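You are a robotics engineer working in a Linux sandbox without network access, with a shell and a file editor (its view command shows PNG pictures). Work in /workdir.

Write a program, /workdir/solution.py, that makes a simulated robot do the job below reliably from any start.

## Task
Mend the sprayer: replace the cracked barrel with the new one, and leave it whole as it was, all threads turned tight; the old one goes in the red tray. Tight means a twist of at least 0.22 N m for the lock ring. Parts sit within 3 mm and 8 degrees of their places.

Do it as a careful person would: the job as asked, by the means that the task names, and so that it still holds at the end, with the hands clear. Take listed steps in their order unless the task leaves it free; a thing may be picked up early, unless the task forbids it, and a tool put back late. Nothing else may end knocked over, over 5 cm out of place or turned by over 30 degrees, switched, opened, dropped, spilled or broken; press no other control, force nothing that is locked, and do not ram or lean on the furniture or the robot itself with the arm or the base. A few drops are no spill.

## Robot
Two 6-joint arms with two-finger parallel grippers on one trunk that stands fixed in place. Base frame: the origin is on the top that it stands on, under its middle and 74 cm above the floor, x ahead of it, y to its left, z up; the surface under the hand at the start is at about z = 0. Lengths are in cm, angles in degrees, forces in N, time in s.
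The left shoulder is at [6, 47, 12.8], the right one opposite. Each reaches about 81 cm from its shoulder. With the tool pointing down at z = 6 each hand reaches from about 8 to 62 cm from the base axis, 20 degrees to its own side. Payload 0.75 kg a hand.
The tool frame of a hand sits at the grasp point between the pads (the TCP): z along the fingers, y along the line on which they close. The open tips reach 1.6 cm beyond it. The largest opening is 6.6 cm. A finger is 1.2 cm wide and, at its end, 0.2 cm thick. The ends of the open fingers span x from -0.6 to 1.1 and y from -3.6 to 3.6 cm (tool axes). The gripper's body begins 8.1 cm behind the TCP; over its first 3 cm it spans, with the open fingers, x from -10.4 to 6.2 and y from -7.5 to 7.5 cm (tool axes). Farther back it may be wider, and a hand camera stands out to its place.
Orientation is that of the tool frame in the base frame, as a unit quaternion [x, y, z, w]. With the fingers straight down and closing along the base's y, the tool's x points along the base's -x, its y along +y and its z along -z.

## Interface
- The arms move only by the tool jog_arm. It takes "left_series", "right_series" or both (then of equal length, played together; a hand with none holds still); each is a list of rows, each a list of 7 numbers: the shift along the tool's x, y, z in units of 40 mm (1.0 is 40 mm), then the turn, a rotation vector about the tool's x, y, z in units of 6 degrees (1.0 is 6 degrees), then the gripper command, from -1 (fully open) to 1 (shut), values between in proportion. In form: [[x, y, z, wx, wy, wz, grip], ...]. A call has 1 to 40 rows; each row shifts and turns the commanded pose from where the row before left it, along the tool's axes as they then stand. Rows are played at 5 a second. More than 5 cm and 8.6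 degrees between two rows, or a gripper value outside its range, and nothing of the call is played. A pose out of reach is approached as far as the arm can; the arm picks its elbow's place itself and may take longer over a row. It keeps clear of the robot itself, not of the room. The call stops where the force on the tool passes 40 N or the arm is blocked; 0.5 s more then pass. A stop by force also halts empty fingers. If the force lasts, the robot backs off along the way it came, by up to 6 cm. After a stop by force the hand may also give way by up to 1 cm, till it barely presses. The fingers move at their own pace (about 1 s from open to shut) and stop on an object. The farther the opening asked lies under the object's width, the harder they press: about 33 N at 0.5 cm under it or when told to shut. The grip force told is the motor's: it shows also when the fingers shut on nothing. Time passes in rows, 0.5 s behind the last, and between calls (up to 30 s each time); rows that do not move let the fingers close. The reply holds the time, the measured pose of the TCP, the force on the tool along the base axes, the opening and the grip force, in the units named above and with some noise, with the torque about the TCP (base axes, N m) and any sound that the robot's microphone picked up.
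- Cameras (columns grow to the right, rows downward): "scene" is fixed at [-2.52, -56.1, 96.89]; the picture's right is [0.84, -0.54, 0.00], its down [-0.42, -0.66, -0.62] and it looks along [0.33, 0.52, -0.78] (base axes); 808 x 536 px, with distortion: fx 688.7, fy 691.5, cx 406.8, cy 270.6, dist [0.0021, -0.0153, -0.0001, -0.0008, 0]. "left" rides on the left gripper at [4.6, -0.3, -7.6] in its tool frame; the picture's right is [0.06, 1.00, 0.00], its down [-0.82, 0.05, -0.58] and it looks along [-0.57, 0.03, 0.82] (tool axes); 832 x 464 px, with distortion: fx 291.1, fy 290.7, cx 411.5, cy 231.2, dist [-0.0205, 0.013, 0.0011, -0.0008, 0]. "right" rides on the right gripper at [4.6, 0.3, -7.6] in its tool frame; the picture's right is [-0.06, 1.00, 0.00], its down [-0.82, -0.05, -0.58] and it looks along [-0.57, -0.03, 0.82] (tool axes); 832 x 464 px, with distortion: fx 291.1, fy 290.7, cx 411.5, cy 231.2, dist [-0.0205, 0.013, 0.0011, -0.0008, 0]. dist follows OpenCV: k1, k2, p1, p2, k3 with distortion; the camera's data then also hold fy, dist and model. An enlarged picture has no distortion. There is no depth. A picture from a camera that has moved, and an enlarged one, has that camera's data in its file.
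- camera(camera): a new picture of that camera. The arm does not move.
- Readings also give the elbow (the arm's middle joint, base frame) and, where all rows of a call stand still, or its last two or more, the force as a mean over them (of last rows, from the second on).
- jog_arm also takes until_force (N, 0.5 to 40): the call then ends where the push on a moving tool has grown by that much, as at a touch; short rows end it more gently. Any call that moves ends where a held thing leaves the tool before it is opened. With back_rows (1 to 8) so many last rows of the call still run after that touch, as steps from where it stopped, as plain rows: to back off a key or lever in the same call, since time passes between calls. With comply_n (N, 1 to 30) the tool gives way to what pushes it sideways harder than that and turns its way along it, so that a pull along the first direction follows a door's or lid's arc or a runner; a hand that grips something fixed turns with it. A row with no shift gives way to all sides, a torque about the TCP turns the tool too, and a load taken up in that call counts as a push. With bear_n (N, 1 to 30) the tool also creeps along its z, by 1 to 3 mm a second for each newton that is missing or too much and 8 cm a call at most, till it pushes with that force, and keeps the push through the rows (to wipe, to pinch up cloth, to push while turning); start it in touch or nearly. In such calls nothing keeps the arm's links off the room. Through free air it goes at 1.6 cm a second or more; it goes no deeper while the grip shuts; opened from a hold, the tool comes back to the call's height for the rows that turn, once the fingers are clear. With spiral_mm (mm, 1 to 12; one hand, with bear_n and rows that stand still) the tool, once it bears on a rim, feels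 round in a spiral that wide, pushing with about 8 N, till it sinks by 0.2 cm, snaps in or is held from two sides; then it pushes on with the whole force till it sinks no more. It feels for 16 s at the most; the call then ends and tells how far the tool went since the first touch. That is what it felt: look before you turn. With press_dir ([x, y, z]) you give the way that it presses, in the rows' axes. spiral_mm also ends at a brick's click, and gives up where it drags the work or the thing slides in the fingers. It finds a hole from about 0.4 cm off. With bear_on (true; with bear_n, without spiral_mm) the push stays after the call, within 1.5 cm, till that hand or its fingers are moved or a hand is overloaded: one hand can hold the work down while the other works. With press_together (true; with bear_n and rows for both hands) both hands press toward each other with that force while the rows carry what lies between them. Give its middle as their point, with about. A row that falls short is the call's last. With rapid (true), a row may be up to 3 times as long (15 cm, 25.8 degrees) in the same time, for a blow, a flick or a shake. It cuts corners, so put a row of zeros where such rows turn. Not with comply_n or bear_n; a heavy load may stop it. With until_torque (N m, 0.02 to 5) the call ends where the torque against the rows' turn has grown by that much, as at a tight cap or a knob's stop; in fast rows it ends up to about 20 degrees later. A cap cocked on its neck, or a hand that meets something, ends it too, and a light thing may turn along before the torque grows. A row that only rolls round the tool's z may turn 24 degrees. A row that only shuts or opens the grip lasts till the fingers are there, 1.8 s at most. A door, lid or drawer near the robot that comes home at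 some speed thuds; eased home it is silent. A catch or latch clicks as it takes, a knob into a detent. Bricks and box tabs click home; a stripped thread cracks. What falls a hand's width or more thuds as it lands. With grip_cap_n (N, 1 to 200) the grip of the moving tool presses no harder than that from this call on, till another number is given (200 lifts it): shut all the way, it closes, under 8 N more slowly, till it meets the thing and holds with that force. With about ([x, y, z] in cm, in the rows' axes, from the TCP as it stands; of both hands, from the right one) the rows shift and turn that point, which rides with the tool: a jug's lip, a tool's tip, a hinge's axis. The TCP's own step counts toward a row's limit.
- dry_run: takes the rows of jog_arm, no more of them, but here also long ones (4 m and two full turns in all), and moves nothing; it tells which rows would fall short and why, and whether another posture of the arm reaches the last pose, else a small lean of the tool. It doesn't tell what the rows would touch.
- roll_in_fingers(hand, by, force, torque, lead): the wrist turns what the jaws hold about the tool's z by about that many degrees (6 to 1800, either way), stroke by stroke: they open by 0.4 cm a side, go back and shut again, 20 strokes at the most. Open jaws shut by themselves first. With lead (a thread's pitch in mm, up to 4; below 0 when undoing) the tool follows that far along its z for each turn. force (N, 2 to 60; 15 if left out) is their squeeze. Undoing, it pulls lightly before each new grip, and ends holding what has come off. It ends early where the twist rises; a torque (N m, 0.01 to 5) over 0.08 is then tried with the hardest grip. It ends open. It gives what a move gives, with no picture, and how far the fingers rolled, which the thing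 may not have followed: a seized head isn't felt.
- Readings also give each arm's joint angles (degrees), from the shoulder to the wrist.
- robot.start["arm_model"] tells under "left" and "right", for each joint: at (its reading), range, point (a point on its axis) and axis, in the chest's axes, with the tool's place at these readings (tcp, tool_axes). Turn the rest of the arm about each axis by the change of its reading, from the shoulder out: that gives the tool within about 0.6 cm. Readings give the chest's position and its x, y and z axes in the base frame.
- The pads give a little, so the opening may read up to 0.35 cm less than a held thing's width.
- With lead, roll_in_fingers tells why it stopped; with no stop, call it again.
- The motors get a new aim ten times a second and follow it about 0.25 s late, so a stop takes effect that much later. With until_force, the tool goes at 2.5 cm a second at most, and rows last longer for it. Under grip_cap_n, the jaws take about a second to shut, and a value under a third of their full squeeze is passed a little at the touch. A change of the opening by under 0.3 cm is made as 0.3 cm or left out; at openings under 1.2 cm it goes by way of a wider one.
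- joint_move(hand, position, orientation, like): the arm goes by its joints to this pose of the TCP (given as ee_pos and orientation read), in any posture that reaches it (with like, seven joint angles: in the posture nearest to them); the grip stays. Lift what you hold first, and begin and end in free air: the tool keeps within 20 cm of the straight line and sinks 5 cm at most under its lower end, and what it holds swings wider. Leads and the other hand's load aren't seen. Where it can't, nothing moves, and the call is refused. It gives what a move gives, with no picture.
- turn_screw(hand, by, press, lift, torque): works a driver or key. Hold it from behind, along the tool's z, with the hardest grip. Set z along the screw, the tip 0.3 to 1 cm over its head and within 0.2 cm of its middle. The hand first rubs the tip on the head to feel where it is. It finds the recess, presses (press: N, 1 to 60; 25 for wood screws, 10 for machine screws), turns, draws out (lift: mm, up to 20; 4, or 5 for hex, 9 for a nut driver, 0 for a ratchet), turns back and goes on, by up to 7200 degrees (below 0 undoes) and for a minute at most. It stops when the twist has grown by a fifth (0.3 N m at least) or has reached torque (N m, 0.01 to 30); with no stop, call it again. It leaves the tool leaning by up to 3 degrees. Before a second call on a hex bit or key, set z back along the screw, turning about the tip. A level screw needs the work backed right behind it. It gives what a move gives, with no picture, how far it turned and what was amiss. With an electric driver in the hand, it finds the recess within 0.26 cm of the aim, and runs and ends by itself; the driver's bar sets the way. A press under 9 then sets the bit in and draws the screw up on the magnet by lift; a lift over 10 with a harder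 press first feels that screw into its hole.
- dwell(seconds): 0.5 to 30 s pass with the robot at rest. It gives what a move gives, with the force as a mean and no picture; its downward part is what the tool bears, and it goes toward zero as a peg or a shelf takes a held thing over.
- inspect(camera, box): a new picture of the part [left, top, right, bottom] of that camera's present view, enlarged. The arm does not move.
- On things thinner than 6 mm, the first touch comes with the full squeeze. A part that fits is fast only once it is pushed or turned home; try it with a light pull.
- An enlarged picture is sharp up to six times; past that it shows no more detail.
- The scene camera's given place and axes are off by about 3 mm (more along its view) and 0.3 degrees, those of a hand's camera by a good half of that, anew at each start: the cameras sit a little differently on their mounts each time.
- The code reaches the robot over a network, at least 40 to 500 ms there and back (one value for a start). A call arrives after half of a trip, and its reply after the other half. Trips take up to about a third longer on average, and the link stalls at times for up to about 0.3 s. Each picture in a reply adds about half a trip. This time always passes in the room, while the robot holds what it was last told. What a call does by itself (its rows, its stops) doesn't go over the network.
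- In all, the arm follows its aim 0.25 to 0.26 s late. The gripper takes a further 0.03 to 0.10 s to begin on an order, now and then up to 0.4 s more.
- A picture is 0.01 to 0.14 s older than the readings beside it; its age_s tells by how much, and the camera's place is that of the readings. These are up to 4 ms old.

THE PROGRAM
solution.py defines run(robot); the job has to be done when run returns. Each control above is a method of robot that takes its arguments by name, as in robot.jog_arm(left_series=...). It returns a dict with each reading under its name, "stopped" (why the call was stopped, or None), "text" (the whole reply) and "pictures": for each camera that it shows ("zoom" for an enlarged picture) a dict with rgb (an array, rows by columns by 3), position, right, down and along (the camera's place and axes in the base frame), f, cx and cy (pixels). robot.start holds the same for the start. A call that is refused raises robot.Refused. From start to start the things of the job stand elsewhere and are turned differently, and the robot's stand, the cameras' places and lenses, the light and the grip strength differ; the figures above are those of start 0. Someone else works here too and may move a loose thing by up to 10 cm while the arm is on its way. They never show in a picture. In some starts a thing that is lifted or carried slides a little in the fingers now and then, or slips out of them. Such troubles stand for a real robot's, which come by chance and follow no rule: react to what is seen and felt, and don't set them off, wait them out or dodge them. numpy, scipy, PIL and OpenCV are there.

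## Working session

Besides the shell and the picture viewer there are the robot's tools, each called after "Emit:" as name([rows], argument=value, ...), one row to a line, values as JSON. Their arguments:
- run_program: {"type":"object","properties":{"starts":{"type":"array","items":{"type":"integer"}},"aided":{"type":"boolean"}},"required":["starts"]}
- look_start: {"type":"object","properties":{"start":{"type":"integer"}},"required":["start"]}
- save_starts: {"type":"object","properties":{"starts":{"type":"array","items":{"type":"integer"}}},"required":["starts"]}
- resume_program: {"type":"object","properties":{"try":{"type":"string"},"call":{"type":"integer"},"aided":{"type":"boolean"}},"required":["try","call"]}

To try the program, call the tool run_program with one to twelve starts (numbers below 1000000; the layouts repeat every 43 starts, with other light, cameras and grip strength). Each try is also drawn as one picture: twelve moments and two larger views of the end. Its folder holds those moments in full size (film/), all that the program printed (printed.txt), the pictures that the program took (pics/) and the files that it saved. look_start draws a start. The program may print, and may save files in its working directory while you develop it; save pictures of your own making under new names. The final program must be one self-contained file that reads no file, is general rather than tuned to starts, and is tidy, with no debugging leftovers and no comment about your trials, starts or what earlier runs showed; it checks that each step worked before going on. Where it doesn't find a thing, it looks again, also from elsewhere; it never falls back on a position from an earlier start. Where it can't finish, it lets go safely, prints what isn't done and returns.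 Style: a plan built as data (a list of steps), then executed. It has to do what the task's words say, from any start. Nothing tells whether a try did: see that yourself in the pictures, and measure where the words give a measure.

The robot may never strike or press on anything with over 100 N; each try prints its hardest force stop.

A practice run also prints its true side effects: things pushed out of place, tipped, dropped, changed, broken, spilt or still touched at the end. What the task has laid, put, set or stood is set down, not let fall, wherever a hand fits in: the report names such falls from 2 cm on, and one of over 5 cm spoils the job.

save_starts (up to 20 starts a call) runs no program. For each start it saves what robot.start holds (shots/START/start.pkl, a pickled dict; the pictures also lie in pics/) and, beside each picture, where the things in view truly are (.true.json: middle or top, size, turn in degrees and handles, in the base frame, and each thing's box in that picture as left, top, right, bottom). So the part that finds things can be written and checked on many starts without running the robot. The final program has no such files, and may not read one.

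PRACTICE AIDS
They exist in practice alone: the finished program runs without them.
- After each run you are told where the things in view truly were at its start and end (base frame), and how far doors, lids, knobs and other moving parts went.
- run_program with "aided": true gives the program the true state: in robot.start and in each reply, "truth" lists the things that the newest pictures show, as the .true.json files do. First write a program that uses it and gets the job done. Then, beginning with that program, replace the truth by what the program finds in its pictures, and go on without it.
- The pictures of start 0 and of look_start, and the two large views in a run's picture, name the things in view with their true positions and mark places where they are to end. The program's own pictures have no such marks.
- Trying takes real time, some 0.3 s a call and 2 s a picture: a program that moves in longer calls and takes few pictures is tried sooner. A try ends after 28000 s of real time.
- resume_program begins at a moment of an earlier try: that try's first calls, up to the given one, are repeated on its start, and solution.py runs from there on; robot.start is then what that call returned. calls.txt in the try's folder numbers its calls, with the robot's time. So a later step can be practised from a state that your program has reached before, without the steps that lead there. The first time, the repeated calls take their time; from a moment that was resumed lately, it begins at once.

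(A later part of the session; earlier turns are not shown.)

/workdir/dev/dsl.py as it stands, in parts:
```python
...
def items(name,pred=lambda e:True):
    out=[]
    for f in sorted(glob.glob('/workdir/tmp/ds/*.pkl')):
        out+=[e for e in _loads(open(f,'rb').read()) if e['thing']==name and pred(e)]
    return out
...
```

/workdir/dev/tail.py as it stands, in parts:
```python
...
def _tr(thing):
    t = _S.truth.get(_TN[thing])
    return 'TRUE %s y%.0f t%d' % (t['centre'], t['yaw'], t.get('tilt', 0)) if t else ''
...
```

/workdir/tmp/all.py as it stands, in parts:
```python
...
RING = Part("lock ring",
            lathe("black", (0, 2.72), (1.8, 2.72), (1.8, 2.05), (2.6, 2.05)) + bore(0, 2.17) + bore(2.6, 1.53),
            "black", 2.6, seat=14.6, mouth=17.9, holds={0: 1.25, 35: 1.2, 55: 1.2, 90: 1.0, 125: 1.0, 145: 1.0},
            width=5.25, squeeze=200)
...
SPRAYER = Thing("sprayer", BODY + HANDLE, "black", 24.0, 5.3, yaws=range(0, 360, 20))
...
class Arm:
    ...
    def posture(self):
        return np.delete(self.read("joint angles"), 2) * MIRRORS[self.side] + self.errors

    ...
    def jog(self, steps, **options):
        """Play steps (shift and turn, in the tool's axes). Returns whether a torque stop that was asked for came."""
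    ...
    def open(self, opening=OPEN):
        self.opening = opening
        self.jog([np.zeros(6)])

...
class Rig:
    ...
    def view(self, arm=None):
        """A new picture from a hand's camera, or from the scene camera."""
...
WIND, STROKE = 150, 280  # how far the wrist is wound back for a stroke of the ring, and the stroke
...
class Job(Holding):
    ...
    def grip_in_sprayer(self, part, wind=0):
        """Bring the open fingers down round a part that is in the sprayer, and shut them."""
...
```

```bash
cd /workdir; for s in 58 47 46 50 52 54 56 57 59 61 62 43; do echo "== $s"; grep -E "stroke|TROUBLE|BUG|NOTE|END" runs/025_start$s/trace.txt | cut -c1-230; done
```

```text
== 58
220  418.5   stroke False wound 279 [0.06 0.08 0.03 0.01]
235  444.4   stroke False wound 562 [0.06 0.08 0.03 0.01 0.06 0.05 0.03 0.02 0.03]
249  473.6       NOTE jog_arm ['stopped in row 12 (left hand): the torque grew by the amount asked; the commanded pose is now the measured one']
254  477.6   stroke True wound 725 [0.06 0.08 0.03 0.01 0.06 0.05 0.03 0.02 0.03 0.05 0.06 0.02]
315  579.2  END real 988 s cpu 42 s
== 47
189  380.7    TROUBLE the lock ring isn't where it was
224  444.1   stroke False wound 280 [ 0.06 -0.01  0.08  0.02]
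239  472.0   stroke False wound 560 [ 0.06 -0.01  0.08  0.02  0.04  0.03  0.03  0.04  0.1 ]
253  503.6       NOTE jog_arm ['stopped in row 12 (left hand): the torque grew by the amount asked; the commanded pose is now the measured one']
258  508.3   stroke True wound 725 [ 0.06 -0.01  0.08  0.02  0.04  0.03  0.03  0.04  0.1   0.08  0.04  0.1 ]
317  619.2  END real 1060 s cpu 41 s
== 46
216  422.9   stroke False wound 280 [0.07 0.06 0.06 0.03]
231  450.2   stroke False wound 560 [0.07 0.06 0.06 0.03 0.07 0.08 0.03 0.08 0.08]
245  480.0       NOTE jog_arm ['stopped in row 12 (left hand): the torque grew by the amount asked; the commanded pose is now the measured one']
250  484.5   stroke True wound 726 [0.07 0.06 0.06 0.03 0.07 0.08 0.03 0.08 0.08 0.04 0.04 0.05]
311  597.2  END real 1006 s cpu 38 s
== 50
211  392.5   stroke False wound 279 [ 0.08 -0.02  0.07  0.08]
228  421.5   stroke False wound 559 [ 0.08 -0.02  0.07  0.08  0.02  0.02  0.08  0.07  0.05]
242  451.1       NOTE jog_arm ['stopped in row 12 (left hand): the torque grew by the amount asked; the commanded pose is now the measured one']
246  454.4   stroke True wound 722 [ 0.08 -0.02  0.07  0.08  0.02  0.02  0.08  0.07  0.05  0.02  0.07  0.07]
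303  553.2  END real 984 s cpu 35 s
== 52
213  444.4   stroke False wound 279 [0.05 0.06 0.02 0.05]
228  474.1   stroke False wound 561 [0.05 0.06 0.02 0.05 0.03 0.03 0.05 0.05 0.08]
242  504.4       NOTE jog_arm ['stopped in row 13 (left hand): the torque grew by the amount asked; the commanded pose is now the measured one']
247  509.4   stroke True wound 728 [ 0.05  0.06  0.02  0.05  0.03  0.03  0.05  0.05  0.08  0.05  0.05 -0.  ]
305  618.4  END real 1015 s cpu 40 s
== 54
257  464.8   stroke False wound 280 [0.07 0.03 0.06 0.05]
272  490.0   stroke False wound 560 [0.07 0.03 0.06 0.05 0.11 0.07 0.05 0.08 0.05]
286  517.6       NOTE jog_arm ['stopped in row 12 (left hand): the torque grew by the amount asked; the commanded pose is now the measured one']
292  522.2   stroke True wound 727 [0.07 0.03 0.06 0.05 0.11 0.07 0.05 0.08 0.05 0.07 0.08 0.11]
353  626.1  END real 1094 s cpu 43 s
== 56
209  402.6   stroke False wound 279 [ 0.04 -0.    0.07  0.04]
224  430.1   stroke False wound 558 [ 0.04 -0.    0.07  0.04  0.09  0.06  0.04  0.04  0.05]
238  459.3       NOTE jog_arm ['stopped in row 13 (left hand): the torque grew by the amount asked; the commanded pose is now the measured one']
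244  464.6   stroke True wound 728 [ 0.04 -0.    0.07  0.04  0.09  0.06  0.04  0.04  0.05  0.07  0.09  0.1 ]
302  566.4  END real 965 s cpu 38 s
== 57
218  459.6   stroke False wound 280 [0.1  0.11 0.04 0.04]
233  488.4   stroke False wound 562 [0.1  0.11 0.04 0.04 0.06 0.07 0.07 0.11 0.1 ]
247  520.2       NOTE jog_arm ['stopped in row 11 (left hand): the torque grew by the amount asked; the commanded pose is now the measured one']
257  530.0   stroke True wound 730 [0.1  0.11 0.04 0.04 0.06 0.07 0.07 0.11 0.1  0.09 0.13 0.13]
307  622.8   TROUBLE the dosing cup isn't in its seat
347  700.0  END real 1186 s cpu 51 s
== 59
208  471.1   stroke False wound 279 [0.1  0.09 0.1  0.08]
223  502.5   stroke False wound 560 [0.1  0.09 0.1  0.08 0.04 0.06 0.07 0.1  0.04]
237  535.8       NOTE jog_arm ['stopped in row 13 (left hand): the torque grew by the amount asked; the commanded pose is now the measured one']
242  541.9   stroke True wound 727 [0.1  0.09 0.1  0.08 0.04 0.06 0.07 0.1  0.04 0.06 0.04 0.08]
243  544.0      NOTE jog_arm ["left hand out of reach, approached as far as the arm can: row 1 (row 1: the arm can't take that pose from this posture; short by 0.0 cm and 3.0 degrees)"]
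303  670.2  END real 1100 s cpu 44 s
== 61
208  391.4   stroke False wound 278 [0.07 0.01 0.11 0.05]
224  420.1   stroke False wound 557 [0.07 0.01 0.11 0.05 0.06 0.03 0.08 0.07 0.06]
238  448.8       NOTE jog_arm ['stopped in row 12 (left hand): the torque grew by the amount asked; the commanded pose is now the measured one']
244  454.0   stroke True wound 724 [ 0.07  0.01  0.11  0.05  0.06  0.03  0.08  0.07  0.06 -0.    0.09  0.11]
309  567.9  END real 975 s cpu 33 s
== 62
213  386.8   stroke False wound 279 [0.1  0.06 0.01 0.04]
228  412.4   stroke False wound 560 [0.1  0.06 0.01 0.04 0.08 0.06 0.08 0.1  0.05]
242  439.7       NOTE jog_arm ['stopped in row 13 (left hand): the torque grew by the amount asked; the commanded pose is now the measured one']
248  444.4   stroke True wound 729 [0.1  0.06 0.01 0.04 0.08 0.06 0.08 0.1  0.05 0.02 0.05 0.05]
307  541.5  END real 976 s cpu 38 s
== 43
216  402.3   stroke False wound 279 [0.02 0.04 0.05 0.08]
231  428.5   stroke False wound 560 [0.02 0.04 0.05 0.08 0.02 0.03 0.03 0.1  0.04]
245  456.9       NOTE jog_arm ['stopped in row 12 (left hand): the torque grew by the amount asked; the commanded pose is now the measured one']
250  461.0   stroke True wound 726 [0.02 0.04 0.05 0.08 0.02 0.03 0.03 0.1  0.04 0.03 0.06 0.08]
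309  564.3  END real 1009 s cpu 36 s
```

```bash
cd /workdir; awk '$1>=285' runs/025_start57/trace.txt | cut -c1-260 | head -90; echo; awk '$1>=236 && $1<=250' runs/025_start59/trace.txt | cut -c1-220
```

```text
286  584.6   locate sprayer m0.83 q0.83 s0.86 [21.24  7.59  7.67] y-101.7 t0.4 TRUE [22.2, 8.2, 7.9] y-101 t0
286  584.6   spot plunger 10.9 q0.83 h11.31 t3; q0.83 h11.35 t3; q0.87 h11.41 t3; q0.86 h11.47 t3; q0.18 h13.87 t1; q0.18 h15.08 t2; q0.20 h16.09 t2; q0.20 h16.42 t0; q0.18 h17.13 t1; q0.16 h18.03 t4; TRUE [22.3, 8.4, 15.4] y-94 t0
286  584.6  PRINT done: put in the plunger
286  584.6  === STEP 12 put on the dosing cup real 987 s
286  584.6  install dosing cup
286  584.6   look_for dosing cup
286  584.6   bring dosing cup
286  584.6   hold_sprayer
286  584.6   pick_up L dosing cup <[-0.05 22.95 -0.09] y-90 t0.0> <[0.15 0.   2.7 ] y180 t180.0>
287  588.6    travel L <[-0.05 22.8   9.61] y90 t180.0> off [ 0.23 -0.3  -0.19] 0.8 q [-104.  -14.  131.    1.   62.  -14.]
288  588.6    locate dosing cup m0.94 q0.94 s1.00 [-0.07 22.96  1.94] y-90.3 t0.8 TRUE [1.0, 23.5, 2.1] y-105 t0
290  592.3    settle L 1 calls off [-0.04 -0.04 -0.05] 0.2
291  592.3    locate dosing cup m0.93 q0.94 s1.00 [-0.07 22.94  1.85] y-90.3 t0.6 TRUE [1.0, 23.5, 2.1] y-105 t0
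293  595.8    settle L 1 calls off [-0.05  0.02 -0.04] 0.2
294  598.3    shut L [10] None [-0.17 22.9   2.28] w4.63 F[ 0.3 -1.2  2.4] tw-0.05 q6 -13.6
295  600.3   insert dosing cup
296  604.5    travel L <[21.15  7.53 24.87] y93 t179.6> off [0.01 0.35 0.48] 1.2 q [-69.  12.  69.  -1.  98.  18.]
297  604.5    locate sprayer m0.80 q0.96 s0.44 [21.31  7.59  7.67] y-101.3 t0.7 TRUE [22.2, 8.2, 7.9] y-102 t0
297  604.5    hold q0.95 s0.66 /1 foot [ 0.02 -0.05  2.47] axis [ -0.07   0.03 -57.3 ] mid [21.11  7.89 24.93] TRUE [22.2, 8.5, 25.1] y-102 t2 h 23.11
298  606.8    settle L 1 calls off [-0.07 -0.2  -0.06] 0.3
299  606.8    locate sprayer m0.79 q0.91 s0.47 [21.27  7.6   7.64] y-101.1 t0.4 TRUE [22.2, 8.2, 7.9] y-102 t0
299  606.8    hold q0.97 s0.65 /1 foot [ 0.09 -0.11  2.5 ] axis [ -0.11   0.05 -57.3 ] mid [21.03  7.47 23.43] TRUE [22.1, 8.1, 23.7] y-101 t0 h 21.65
301  610.7    settle L 2 calls off [-0.05  0.02  0.06] 0.3
301  610.7    eases_to 16.50 0.55
303  616.9     bear L [4.00 4.00] 3.63 [21.41  7.54 19.14] w4.63 F[ 2.7 -8.3  7.4] tw0.02 q6 17.3
304  619.2     bear L [4.00 1.80] 0.18 [21.34  7.5  18.96] w4.68 F[ 2.4 -8.2  9.4] tw0.03 q6 17.3
305  620.6    open L [] None [21.48  7.54 18.91] w6.59 F[ 0.8 -5.1  3.3] tw0.06 q6 17.3
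307  622.8   locate sprayer m0.69 q0.69 s0.91 [21.26  7.61  7.7 ] y-101.8 t0.7 TRUE [22.3, 8.2, 7.9] y-102 t0
307  622.8   spot dosing cup 16.698357571527012 q0.93 h16.70 t7; q0.80 h16.86 t4; q0.73 h17.12 t1; q0.55 h18.34 t2; q0.51 h19.40 t4; TRUE [22.4, 8.0, 18.8] y-102 t6
307  622.8   TROUBLE the dosing cup isn't in its seat
307  622.8  PRINT put on the dosing cup: the dosing cup isn't in its seat
307  622.8  recover
308  625.7   open L [] None [21.6   7.49 23.56] w6.59 F[-4.2  7.8 -3.6] tw-0.06 q6 17.5
309  627.9  === STEP 12 put on the dosing cup real 1070 s
309  627.9  install dosing cup
309  627.9   look_for dosing cup
309  627.9   grip_in_sprayer dosing cup
309  627.9    hold_sprayer
310  629.3    travel L <[21.29  7.44 24.7 ] y93 t179.3> off [ 0.15 -0.27 -0.69] 1.2 q [-69.  15.  68.   0.  99.  18.]
311  629.3    locate sprayer m0.86 q0.86 s0.90 [21.29  7.6   7.49] y-101.8 t0.6 TRUE [22.3, 8.2, 7.9] y-102 t0
313  631.3    locate sprayer m0.90 q0.90 s0.91 [21.25  7.59  7.44] y-101.8 t0.4 TRUE [22.3, 8.2, 7.9] y-102 t0
316  636.3    settle L 2 calls off [-0.01  0.04  0.07] 0.2
317  638.7    shut L [10] None [21.27  7.63 18.88] w4.63 F[-0.4  3.4  2.6] tw-0.03 q6 17.6
317  638.7   lift_out dosing cup
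317  638.7    eases_to 20.00 0.10
319  643.8     bear L [4.00 3.17] 3.33 [21.29  7.63 22.44] w4.61 F[-2.4  6.6 -5.8] tw0.04 q6 17.8
320  645.8     bear L [4.00 1.20] 1.40 [21.23  7.74 23.84] w4.61 F[-2.1  6.  -5.7] tw0.02 q6 17.8
321  647.2   insert dosing cup
322  648.2    travel L <[21.16  7.56 24.64] y93 t179.6> off [-0.09  0.05  0.21] 0.3 q [-69.  13.  70.   0.  97.  18.]
323  648.2    locate sprayer m0.81 q0.97 s0.44 [21.29  7.58  7.66] y-101.0 t0.3 TRUE [22.3, 8.2, 7.9] y-102 t0
323  648.2    hold q0.95 s0.66 /1 foot [ 0.13 -0.1   2.63] axis [ -0.8    0.2  -57.29] mid [20.99  7.7  24.27] TRUE [22.1, 8.3, 24.5] y-105 t0 h 22.46
324  650.2    settle L 1 calls off [-0.1  -0.   -0.21] 0.8
325  650.2    locate sprayer m0.82 q0.96 s0.45 [21.26  7.59  7.66] y-101.1 t0.4 TRUE [22.3, 8.2, 7.9] y-102 t0
325  650.2    hold q0.94 s0.66 /1 foot [ 0.16 -0.12  2.68] axis [ -0.97   0.4  -57.29] mid [21.12  7.72 23.26] TRUE [22.2, 8.3, 23.5] y-104 t0 h 21.45
326  652.2    settle L 1 calls off [ 0.06 -0.01 -0.18] 0.6
326  652.2    eases_to 16.50 0.55
328  657.7     bear L [4.00 3.92] 3.44 [21.44  7.55 19.31] w4.61 F[ 1.2 -4.5  2.6] tw-0.02 q6 16.8
329  660.1     bear L [4.00 1.77] 0.22 [21.33  7.51 19.09] w4.61 F[ 1.5 -6.7  9.9] tw0.00 q6 16.8
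330  661.3    open L [] None [21.6   7.6  18.99] w6.61 F[ 1.2 -3.3  3.3] tw0.01 q6 16.8
332  663.4   locate sprayer m0.88 q0.88 s0.90 [21.29  7.59  7.61] y-101.8 t0.4 TRUE [22.3, 8.2, 7.9] y-102 t0
332  663.4   spot dosing cup 16.5 q0.93 h16.50 t1; q0.94 h16.51 t1; q0.81 h16.75 t2; q0.49 h18.57 t2; q0.44 h19.33 t2; TRUE [22.3, 8.4, 18.5] y-103 t0
332  663.4  PRINT done: put on the dosing cup
332  663.4  === STEP 13 slide the sprayer back real 1141 s
332  663.4  put_sprayer_back
333  668.0   travel L <[29. 47. 33.] y180 t180.0> off [-0.07  0.04  0.06] 1.3 q [  1. -22.  92.  -1. 109.   1.]
334  668.0    hunt red tray q0.69 s0.69 <[20.95 22.88  0.12] y-12 t0.9> 0.6s
334  668.0   locate red tray m0.67 q0.69 s0.69 [20.94 22.89  1.32] y-11.8 t0.9 TRUE [17.9, 24.6, 1.2] y-102 t0
334  668.0   slide <[27.67 -1.2   0.  ] y-95 t0.0>
337  675.4   let_go_of_sprayer
338  676.8    open R [5.00] None [28.07 -8.3   9.57] w4.97 F[-6.  -2.9  2.8] tw-0.01 q6 -143.4
339  679.1   find sprayer [R]
340  684.1    travel R <[ 22.51 -11.94  27.  ] y-115 t180.0> off [-0.16 -0.44  0.25] 0.4 q [65.  5. 75. -0. 99. -0.]
341  684.1    locate sprayer m0.95 q0.96 s1.00 [29.15 -0.16  7.94] y-93.8 t1.1 TRUE [28.1, -0.5, 7.9] y-94 t0
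341  684.1    errors R [-0.15  0.15 -0.14  2.88 -3.52  1.84]
341  684.1  PRINT done: slide the sprayer back
341  684.1  === STEP 14 see that the cracked barrel is still in the tray real 1174 s
341  684.1  keep_in_tray cracked barrel
341  684.1    find red tray
342  688.3     travel R <[ 29. -47.  33.] y180 t180.0> off [0.17 0.19 0.04] 0.6 q [ -0. -21.  91.   1. 109.   0.]
343  691.1     travel L <[14.62 33.09 21.  ] y122 t180.0> off [0.16 0.03 0.02] 0.7 q [-58. -37. 126.   0.  92.  -0.]
344  691.1      hunt red tray q0.90 s0.80 <[17.2  23.74 -0.38] y78 t1.0> 1.4s
344  691.1     locate red tray m0.87 q0.90 s0.80 [17.19 23.72  0.82] y78.2 t1.0 TRUE [17.9, 24.6, 1.2] y-102 t0
344  691.1    find cracked barrel
345  695.5     travel L <[12.18 34.3  21.  ] y116 t180.0> off [ 0.03 -0.13 -0.01] 0.5 q [-64. -42. 129.   0.  93.  -0.]
346  695.5     locate cracked barrel m0.84 q0.86 s0.80 [17.51 23.38  4.74] y-70.4 t1.0 TRUE [18.0, 24.5, 5.7] y-86 t0
346  695.5   in tray True [-0.27 -0.39  5.12]
346  695.5  PRINT done: see that the cracked barrel is still in the tray
346  695.5  === STEP 15 take the hands clear real 1184 s
347  700.0  travel L <[29. 47. 33.] y180 t180.0> off [-0.34 -0.01 -0.36] 0.8 q [  0. -22.  93.  -0. 109.   1.]
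347  700.0  PRINT done: take the hands clear

236  532.5    roll L [45 3.00] False [31.27 14.86 16.47] w5.25 F[-0.5  0.7  2.4] tw0.08 q6 -16.3
237  535.8       NOTE jog_arm ['stopped in row 13 (left hand): the torque grew by the amount asked; the commanded pose is now the measured one']
237  535.8    roll L [45 3.00] True [31.23 14.8  16.44] w5.25 F[ 3.5 -2.9  1. ] tw-0.18 q6 15.0
238  537.0    roll L [1.00 1.00] False [31.23 14.81 16.44] w5.25 F[ 2.8 -3.3  1.6] tw-0.07 q6 14.8
239  538.2    roll L [1.00 1.00] False [31.23 14.81 16.44] w5.25 F[ 2.7 -3.5  0.7] tw0.08 q6 14.8
240  539.5    roll L [1.00 1.00] False [31.23 14.8  16.44] w5.25 F[-1.  -0.3 -0.2] tw0.22 q6 14.8
241  540.6    roll L [1.00 1.00] False [31.23 14.8  16.44] w5.25 F[ 1.2 -5.4  1.3] tw0.39 q6 14.9
242  541.9    roll L [1.00 1.00] False [31.22 14.79 16.44] w5.25 F[ 1.5 -4.4  1.9] tw0.52 q6 15.3
242  541.9   stroke True wound 727 [0.1  0.09 0.1  0.08 0.04 0.06 0.07 0.1  0.04 0.06 0.04 0.08]
243  544.0      NOTE jog_arm ["left hand out of reach, approached as far as the arm can: row 1 (row 1: the arm can't take that pose from this posture; short by 0.0 cm and 3.0 degrees)"]
243  544.0   open L [] None [31.21 14.79 16.44] w6.60 F[ 1.  -1.4  0.2] tw-0.03 q6 15.4
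244  546.4  PRINT done: turn the lock ring tight
244  546.4  === STEP 11 put in the plunger real 906 s
244  546.4  install plunger
244  546.4   look_for plunger
244  546.4   bring plunger
244  546.4   hold_sprayer
244  546.4   pick_up L plunger <[ 8.13 15.09 -0.21] y-90 t0.0> <[0.15 0.   9.  ] y180 t180.0>
245  549.9    travel L <[ 8.13 14.94 15.79] y90 t180.0> off [ 0.12 -0.29  0.97] 1.9 q [-87.  -6. 109.   1.  76.   3.]
246  549.9    locate plunger m0.97 q0.98 s1.00 [ 8.11 15.09  4.25] y-90.3 t0.4 TRUE [8.0, 15.5, 4.5] y-166 t0
248  554.2    settle L 1 calls off [-0.01  0.01 -0.01] 0.3
249  554.2    locate plunger m1.00 q1.00 s1.00 [ 8.14 15.08  4.32] y-90.3 t0.2 TRUE [8.0, 15.5, 4.5] y-166 t0
```

View /workdir/runs/025_start57/film.png

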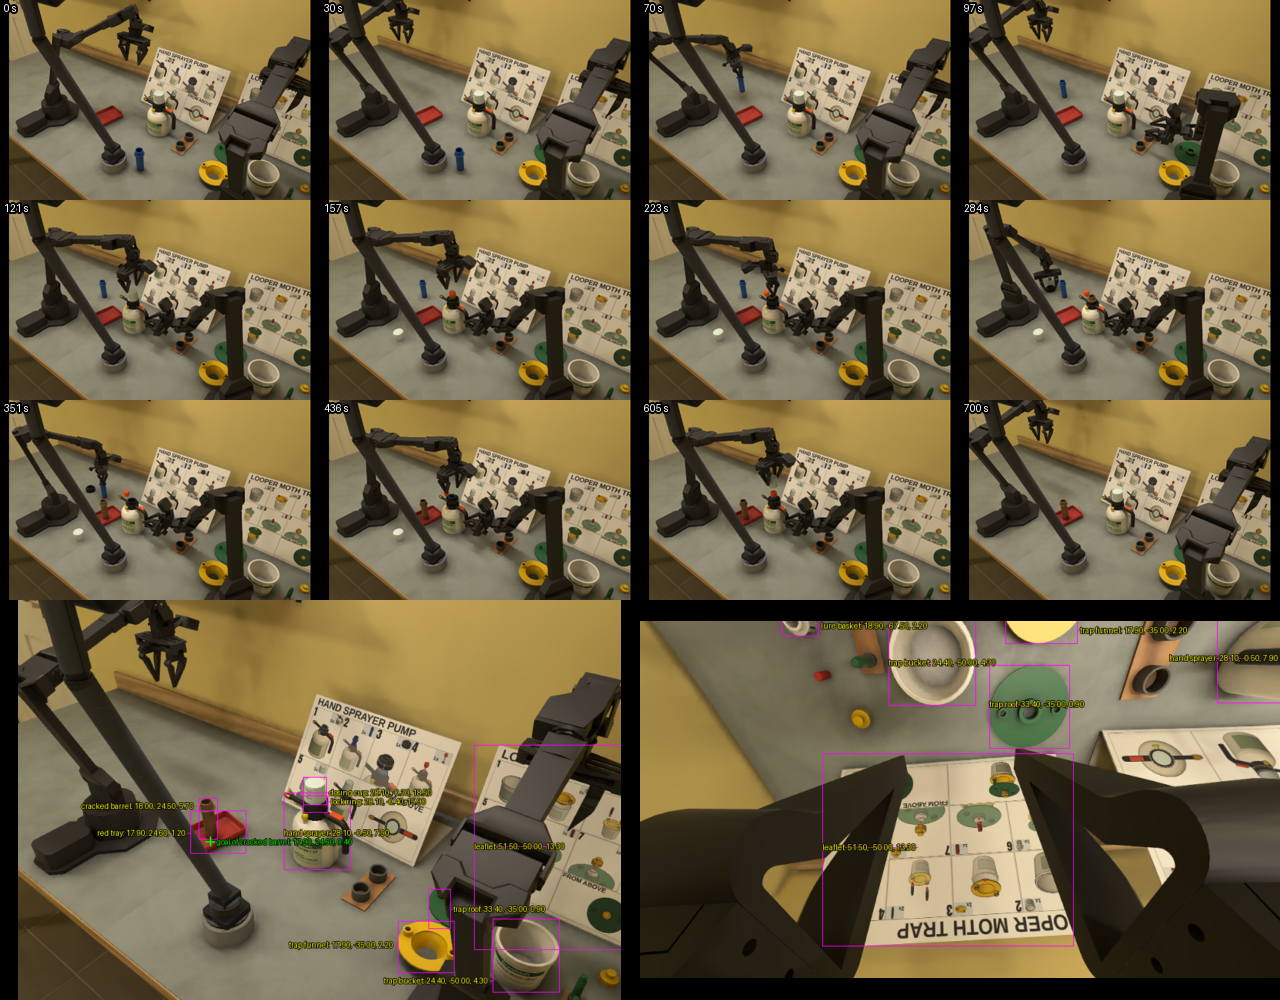

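```bash
cd /workdir; cat dev/build.py; cat dev/x22.py
```

```text
"""build.py final | build.py [resume=RUN,STEP] [upto=N] [exp=FILE]"""
import sys,glob,pickle
src=''.join(open(f).read() for f in sorted(glob.glob('/workdir/src/*.py')))
o=dict(a.split('=') for a in sys.argv[1:] if '=' in a)
if 'final' not in sys.argv:
    res=None
    if 'resume' in o:
        r,k=o['resume'].split(','); r=r.split('.'); res=(glob.glob('/workdir/runs/%03d_start%s'%(int(r[0]),r[1] if r[1:] else '*'))[0],int(k))
    src+=f"\nRESUME={res}\nUPTO={o.get('upto')}\n"+open('/workdir/dev/tail.py').read()+(open(o['exp']).read() if 'exp' in o else '')
    if res:
        d=res[0]; print('resume',d.split('/')[-1],'call',pickle.load(open(d+'/points.pkl','rb'))[res[1]][0])
compile(src,'solution.py','exec'); open('/workdir/solution.py','w').write(src); print(src.count('\n'),'lines')

def experiment(job):
    arm, part = job.left, NEW_BARREL
    job.take_from_table(part)
    def goal(h, t): return job.in_line(h).turned(t) @ arm.hold.inverse()
    def state(tag, look=False):
        if look: job.view(arm)
        _p('@@', tag, 'h %.2f' % job.load_height(), 'F', np.array(arm.read('contact_force')), 'yaw %.1f tw %.2f w %.2f' % (arm.load_pose.yaw, arm.twist, arm.read('grip_width')), 'R', job.right.pose.p, *((_tr(part), _tr(SPRAYER)) if look else ()))
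    def screw(angle, rows, force, way):
        arm.jog([(0, 0, 0, 0, 0, angle / rows)] * rows, bear_n=force, press_dir=(way @ arm.pose.R).tolist())
    for t, sense, rate, force in ((0, 1, 2, 4), (0, -1, 2, 4), (7, 1, 2, 2), (14, 1, 1, 4), (7, -1, 4, 4)):
        job.check_hold(arm, job.come_over(goal(part.mouth + 2.5, t)))
        arm.settle(goal(part.mouth + 1.8, t), 0.3)
        job.check_hold(arm, job.sight_sprayer(0.6))
        arm.settle(goal(part.mouth + 0.9, t), 0.13)
        state('start %s %s %s %s' % (t, sense, rate, force), True)
        arm.move(arm.pose.raised(-0.35)); arm.bear(force, 10 / force, -UP); state('  stuck')
        for k in range(6):
            screw(sense * rate * 6, 6, force, -UP); state('  screw', k in (2, 5))
            if job.load_height() < 11: break
        arm.bear(4.0, 3, -UP); state('  sunk', True)
        for k in range(8):
            gone = arm.bear(4.0, 2, UP); state('  up')
            if job.load_height() > 16.5: break
            if gone < 1: screw(-sense * 12, 6, 4.0, UP); state('  unscrew')
        state('  out', True)
```

```bash
cd /workdir/dev; cat > x26.py <<'E'

def experiment(job):
    arm = job.left
    job.grip_in_sprayer(RING, -WIND + 100)
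    def state(tag):
        job.view(arm); print('@@', tag, 'tw %.2f q6 %.1f' % (arm.twist, arm.posture[5]), _tr(RING), _tr(SPRAYER))
    state('gripped')
    tw = []
    for k in range(36):
        arm.jog([(0, 0, 0, 0, 0, -0.5), np.zeros(6), np.zeros(6)]); tw.append((round(arm.twist, 2), round(arm.posture[5], 1)))
        if k % 6 == 5: print(tw[-6:]); state(k)
E
python3 build.py resume=25.50,11 upto=11 exp=x26.py
```

```text
resume 025_start50 call 248
2099 lines
```

Emit:
resume_program(try="025_start50", call=248, aided=true)

```text
start 50: the program ran to its end; ended at 511 s after 50 calls; force stops 0; side effects: hs ring is still touched; hs tank is still touched; picture: runs/026_start50/film.png
truly, at the start (base frame, cm): hand sprayer middle [22.7, 3.0, 7.9], turned -89.0 degrees; barrel middle [33.2, 7.6, 5.3], turned 112.0 degrees; dosing cup middle [22.7, 3.1, 18.5], turned -89.0 degrees; lock ring middle [22.7, 3.1, 15.9], turned -89.0 degrees; scrap top [33.4, 33.0, 0.4], turned -55.0 degrees; trap bucket middle [29.4, -40.0, 4.3], turned -90.0 degrees; lure basket middle [23.9, -57.5, 2.2], turned -90.0 degrees; red tray middle [33.4, 33.0, 1.2], turned -55.0 degrees; leaflet middle [56.5, -40.0, 13.3], turned -90.0 degrees; leaflet middle [55.6, 21.2, 13.3], turned -92.0 degrees; trap funnel middle [22.9, -25.0, 2.2], turned -90.0 degrees; trap roof middle [38.4, -25.0, 0.9], turned -90.0 degrees
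truly, at the end (base frame, cm): hand sprayer middle [17.4, 8.7, 7.9], turned -87.0 degrees; barrel middle [17.4, 8.9, 12.6], turned 33.0 degrees; pump plunger middle [31.7, 48.9, 4.5], turned -14.0 degrees; dosing cup middle [7.6, 23.0, 2.1], turned -105.0 degrees; lock ring middle [17.4, 8.9, 15.9], turned -86.0 degrees; cracked barrel middle [33.3, 33.1, 5.7], turned -40.0 degrees; trap funnel middle [22.9, -25.0, 2.2], turned -90.0 degrees; red tray middle [33.4, 33.0, 1.2], turned -55.0 degrees; trap roof middle [38.4, -25.0, 0.9], turned -90.0 degrees; leaflet middle [55.6, 21.2, 13.3], turned -92.0 degrees; trap bucket middle [29.4, -40.0, 4.3], turned -90.0 degrees
@@ gripped tw -0.01 q6 50.5 TRUE [17.4, 8.9, 15.9] y-103 t0 TRUE [17.5, 8.7, 7.9] y-87 t0
[(-0.14, np.float64(50.5)), (-0.18, np.float64(50.5)), (-0.23, np.float64(50.2)), (-0.29, np.float64(50.2)), (-0.26, np.float64(49.6)), (-0.43, np.float64(49.6))]
@@ 5 tw -0.43 q6 49.6 TRUE [17.4, 8.9, 15.9] y-103 t0 TRUE [17.4, 8.7, 7.9] y-87 t0
[(-0.21, np.float64(48.1)), (-0.13, np.float64(47.6)), (-0.08, np.float64(46.2)), (-0.06, np.float64(45.6)), (-0.04, np.float64(45.2)), (-0.08, np.float64(45.0))]
@@ 11 tw -0.08 q6 45.0 TRUE [17.4, 8.9, 15.9] y-98 t0 TRUE [17.4, 8.7, 7.9] y-87 t0
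[(-0.03, np.float64(44.1)), (-0.05, np.float64(43.5)), (-0.01, np.float64(43.5)), (-0.03, np.float64(43.0)), (-0.08, np.float64(42.6)), (-0.01, np.float64(41.9))]
@@ 17 tw -0.01 q6 41.9 TRUE [17.4, 8.9, 15.9] y-95 t0 TRUE [17.4, 8.7, 7.9] y-87 t0
[(-0.07, np.float64(41.6)), (-0.05, np.float64(41.2)), (-0.03, np.float64(40.1)), (-0.05, np.float64(40.1)), (-0.06, np.float64(39.4)), (-0.08, np.float64(39.1))]
@@ 23 tw -0.08 q6 39.1 TRUE [17.4, 8.9, 15.9] y-92 t0 TRUE [17.4, 8.7, 7.9] y-87 t0
[(-0.09, np.float64(38.5)), (-0.08, np.float64(38.2)), (-0.07, np.float64(37.4)), (-0.06, np.float64(37.1)), (-0.03, np.float64(36.7)), (-0.1, np.float64(35.7))]
@@ 29 tw -0.10 q6 35.7 TRUE [17.4, 8.9, 15.9] y-89 t0 TRUE [17.4, 8.7, 7.9] y-87 t0
[(-0.06, np.float64(35.6)), (-0.07, np.float64(34.7)), (-0.06, np.float64(34.2)), (-0.03, np.float64(33.6)), (-0.02, np.float64(33.1)), (-0.04, np.float64(32.6))]
@@ 35 tw -0.04 q6 32.6 TRUE [17.4, 8.9, 15.9] y-86 t0 TRUE [17.4, 8.7, 7.9] y-87 t0
```

```bash
cd /workdir; python3 - <<'E'
import json
for t in json.load(open('shots/0/pics/000_scene.true.json'))['things']:
    if t['name'] in('scrap','red tray','barrel'): print(t)
j=json.load(open('shots/0/pics/000_scene.true.json')); print({k:v for k,v in j.items() if k!='things'})
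E
awk 'length>120 {print FILENAME": "FNR": "length}' src/*.py; grep -h "in tray" runs/02[345]_*/trace.txt | cut -c14-80 | sort | uniq | awk '{print $4,$5,$6,$7}' | tr '\n' ';'
```

```text
{'name': 'barrel', 'centre': [23.5, -10.9, 5.3], 'size': [3.9, 3.9, 10.6], 'yaw': 38.0, 'tilt': 0, 'foot_top_z': [0.0, 10.6], 'box': [375, 353, 402, 405]}
{'name': 'scrap', 'top': [37.3, 30.0, 0.4], 'size': [9.4, 14.4], 'yaw': -123.0}
{'name': 'red tray', 'centre': [37.3, 30.0, 1.2], 'size': [10.0, 15.0, 2.4], 'yaw': -123.0, 'tilt': 0, 'foot_top_z': [0.0, 2.4], 'box': [296, 177, 377, 222]}
{'time_s': 0.0}
src/d_vision.py: 108: 129
src/e_kin.py: 36: 124
src/e_kin.py: 123: 125
src/f_bench.py: 22: 122
src/f_bench.py: 52: 121
src/f_bench.py: 112: 121
src/f_bench.py: 127: 125
src/g_arm.py: 114: 123
src/g_arm.py: 144: 121
src/h_rig.py: 62: 122
src/h_rig.py: 66: 123
src/i_handling.py: 63: 121
src/k_job.py: 161: 121
src/k_job.py: 248: 122
src/k_job.py: 284: 125
[ 0.01 -0.12 5.61];[ 0.04 -0.21 5.61];[ 0.07 -0.25 5.67];[ 0.1 -0.08 6.03];[ 0.39 -0.02 6.12];[-0.03 -0.13 5.68] ;[-0.12 -0.04 5.47] ;[-0.41 -0.19 5.31] ;[0.1 0.24 6. ];[0.11 3.65 5.59] ;[0.2 1.22 5.43] ;[1.69 0.11 5.8 ];[ 0.05 -0.15 5.5;[ 0.21 -0.14 5.84];[ 0.35 -0.08 6.;[-0.01 -0.13 5.67] ;[-0.27 -0.39 5.12] ;[-0.4 -0.21 5.27] ;[0.05 0.12 5.79] ;[0.11 3.55 5.42] ;[0.15 0.04 6.12] ;[0.19 1.33 5.5 ];[0.22 0.37 6.21] ;[1.74 0.43 6.26] ;[ 0.06 -0.45 5.85];[ 0.09 -0.2 6.03];[ 0.13 -0.22 5.97];[ 0.14 -0.1 5.75];[ 0.16 -0.2 5.64];[ 0.21 -0.25 6.06];[ 0.31 -0.15 5.79];[ 0.33 -0.07 6.02];[ 0.35 -0.07 6.1;[ 0.37 -0.14 5.72];[-0.01 0.04 5.53] ;[-0.01 -0.16 5.59] ;[-0.02 0.07 5.26] ;[-0.03 -0.22 5.42] ;[-0.03 -0.26 5.71] ;[-0.04 -0.13 5.55] ;[-0.04 -0.34 5.77] ;[-0.05 -0.05 5.7 ];[-0.05 -0.15 5.86] ;[-0.05 -0.18 5.52] ;[-0.05 -0.41 5.75] ;[-0.06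 0.09 6.1 ];[-0.06 -0.15 5.34] ;[-0.07 -0.15 5.65] ;[-0.09 0.14 5.23] ;[-0.09 -0.09 5.74] ;[-0.11 0.05 5.82] ;[-0.11 -0.13 5.53] ;[-0.11 -0.18 5.34] ;[-0.12 -0.08 5.51] ;[-0.13 -0.23 5.43] ;[-0.14 -0.04 6.03] ;[-0.22 -0.47 5.18] ;[-0.46 0.05 5.6 ];[-0.5 0.08 5.57] ;[0. 0.13 5.82] ;[0.01 0.09 5.74] ;[0.04 0.11 5.51] ;[0.07 0. 5.94] ;[0.1 0.09 5.78] ;[0.12 0.33 5.97] ;[0.3 0.45 6.21] ;
```

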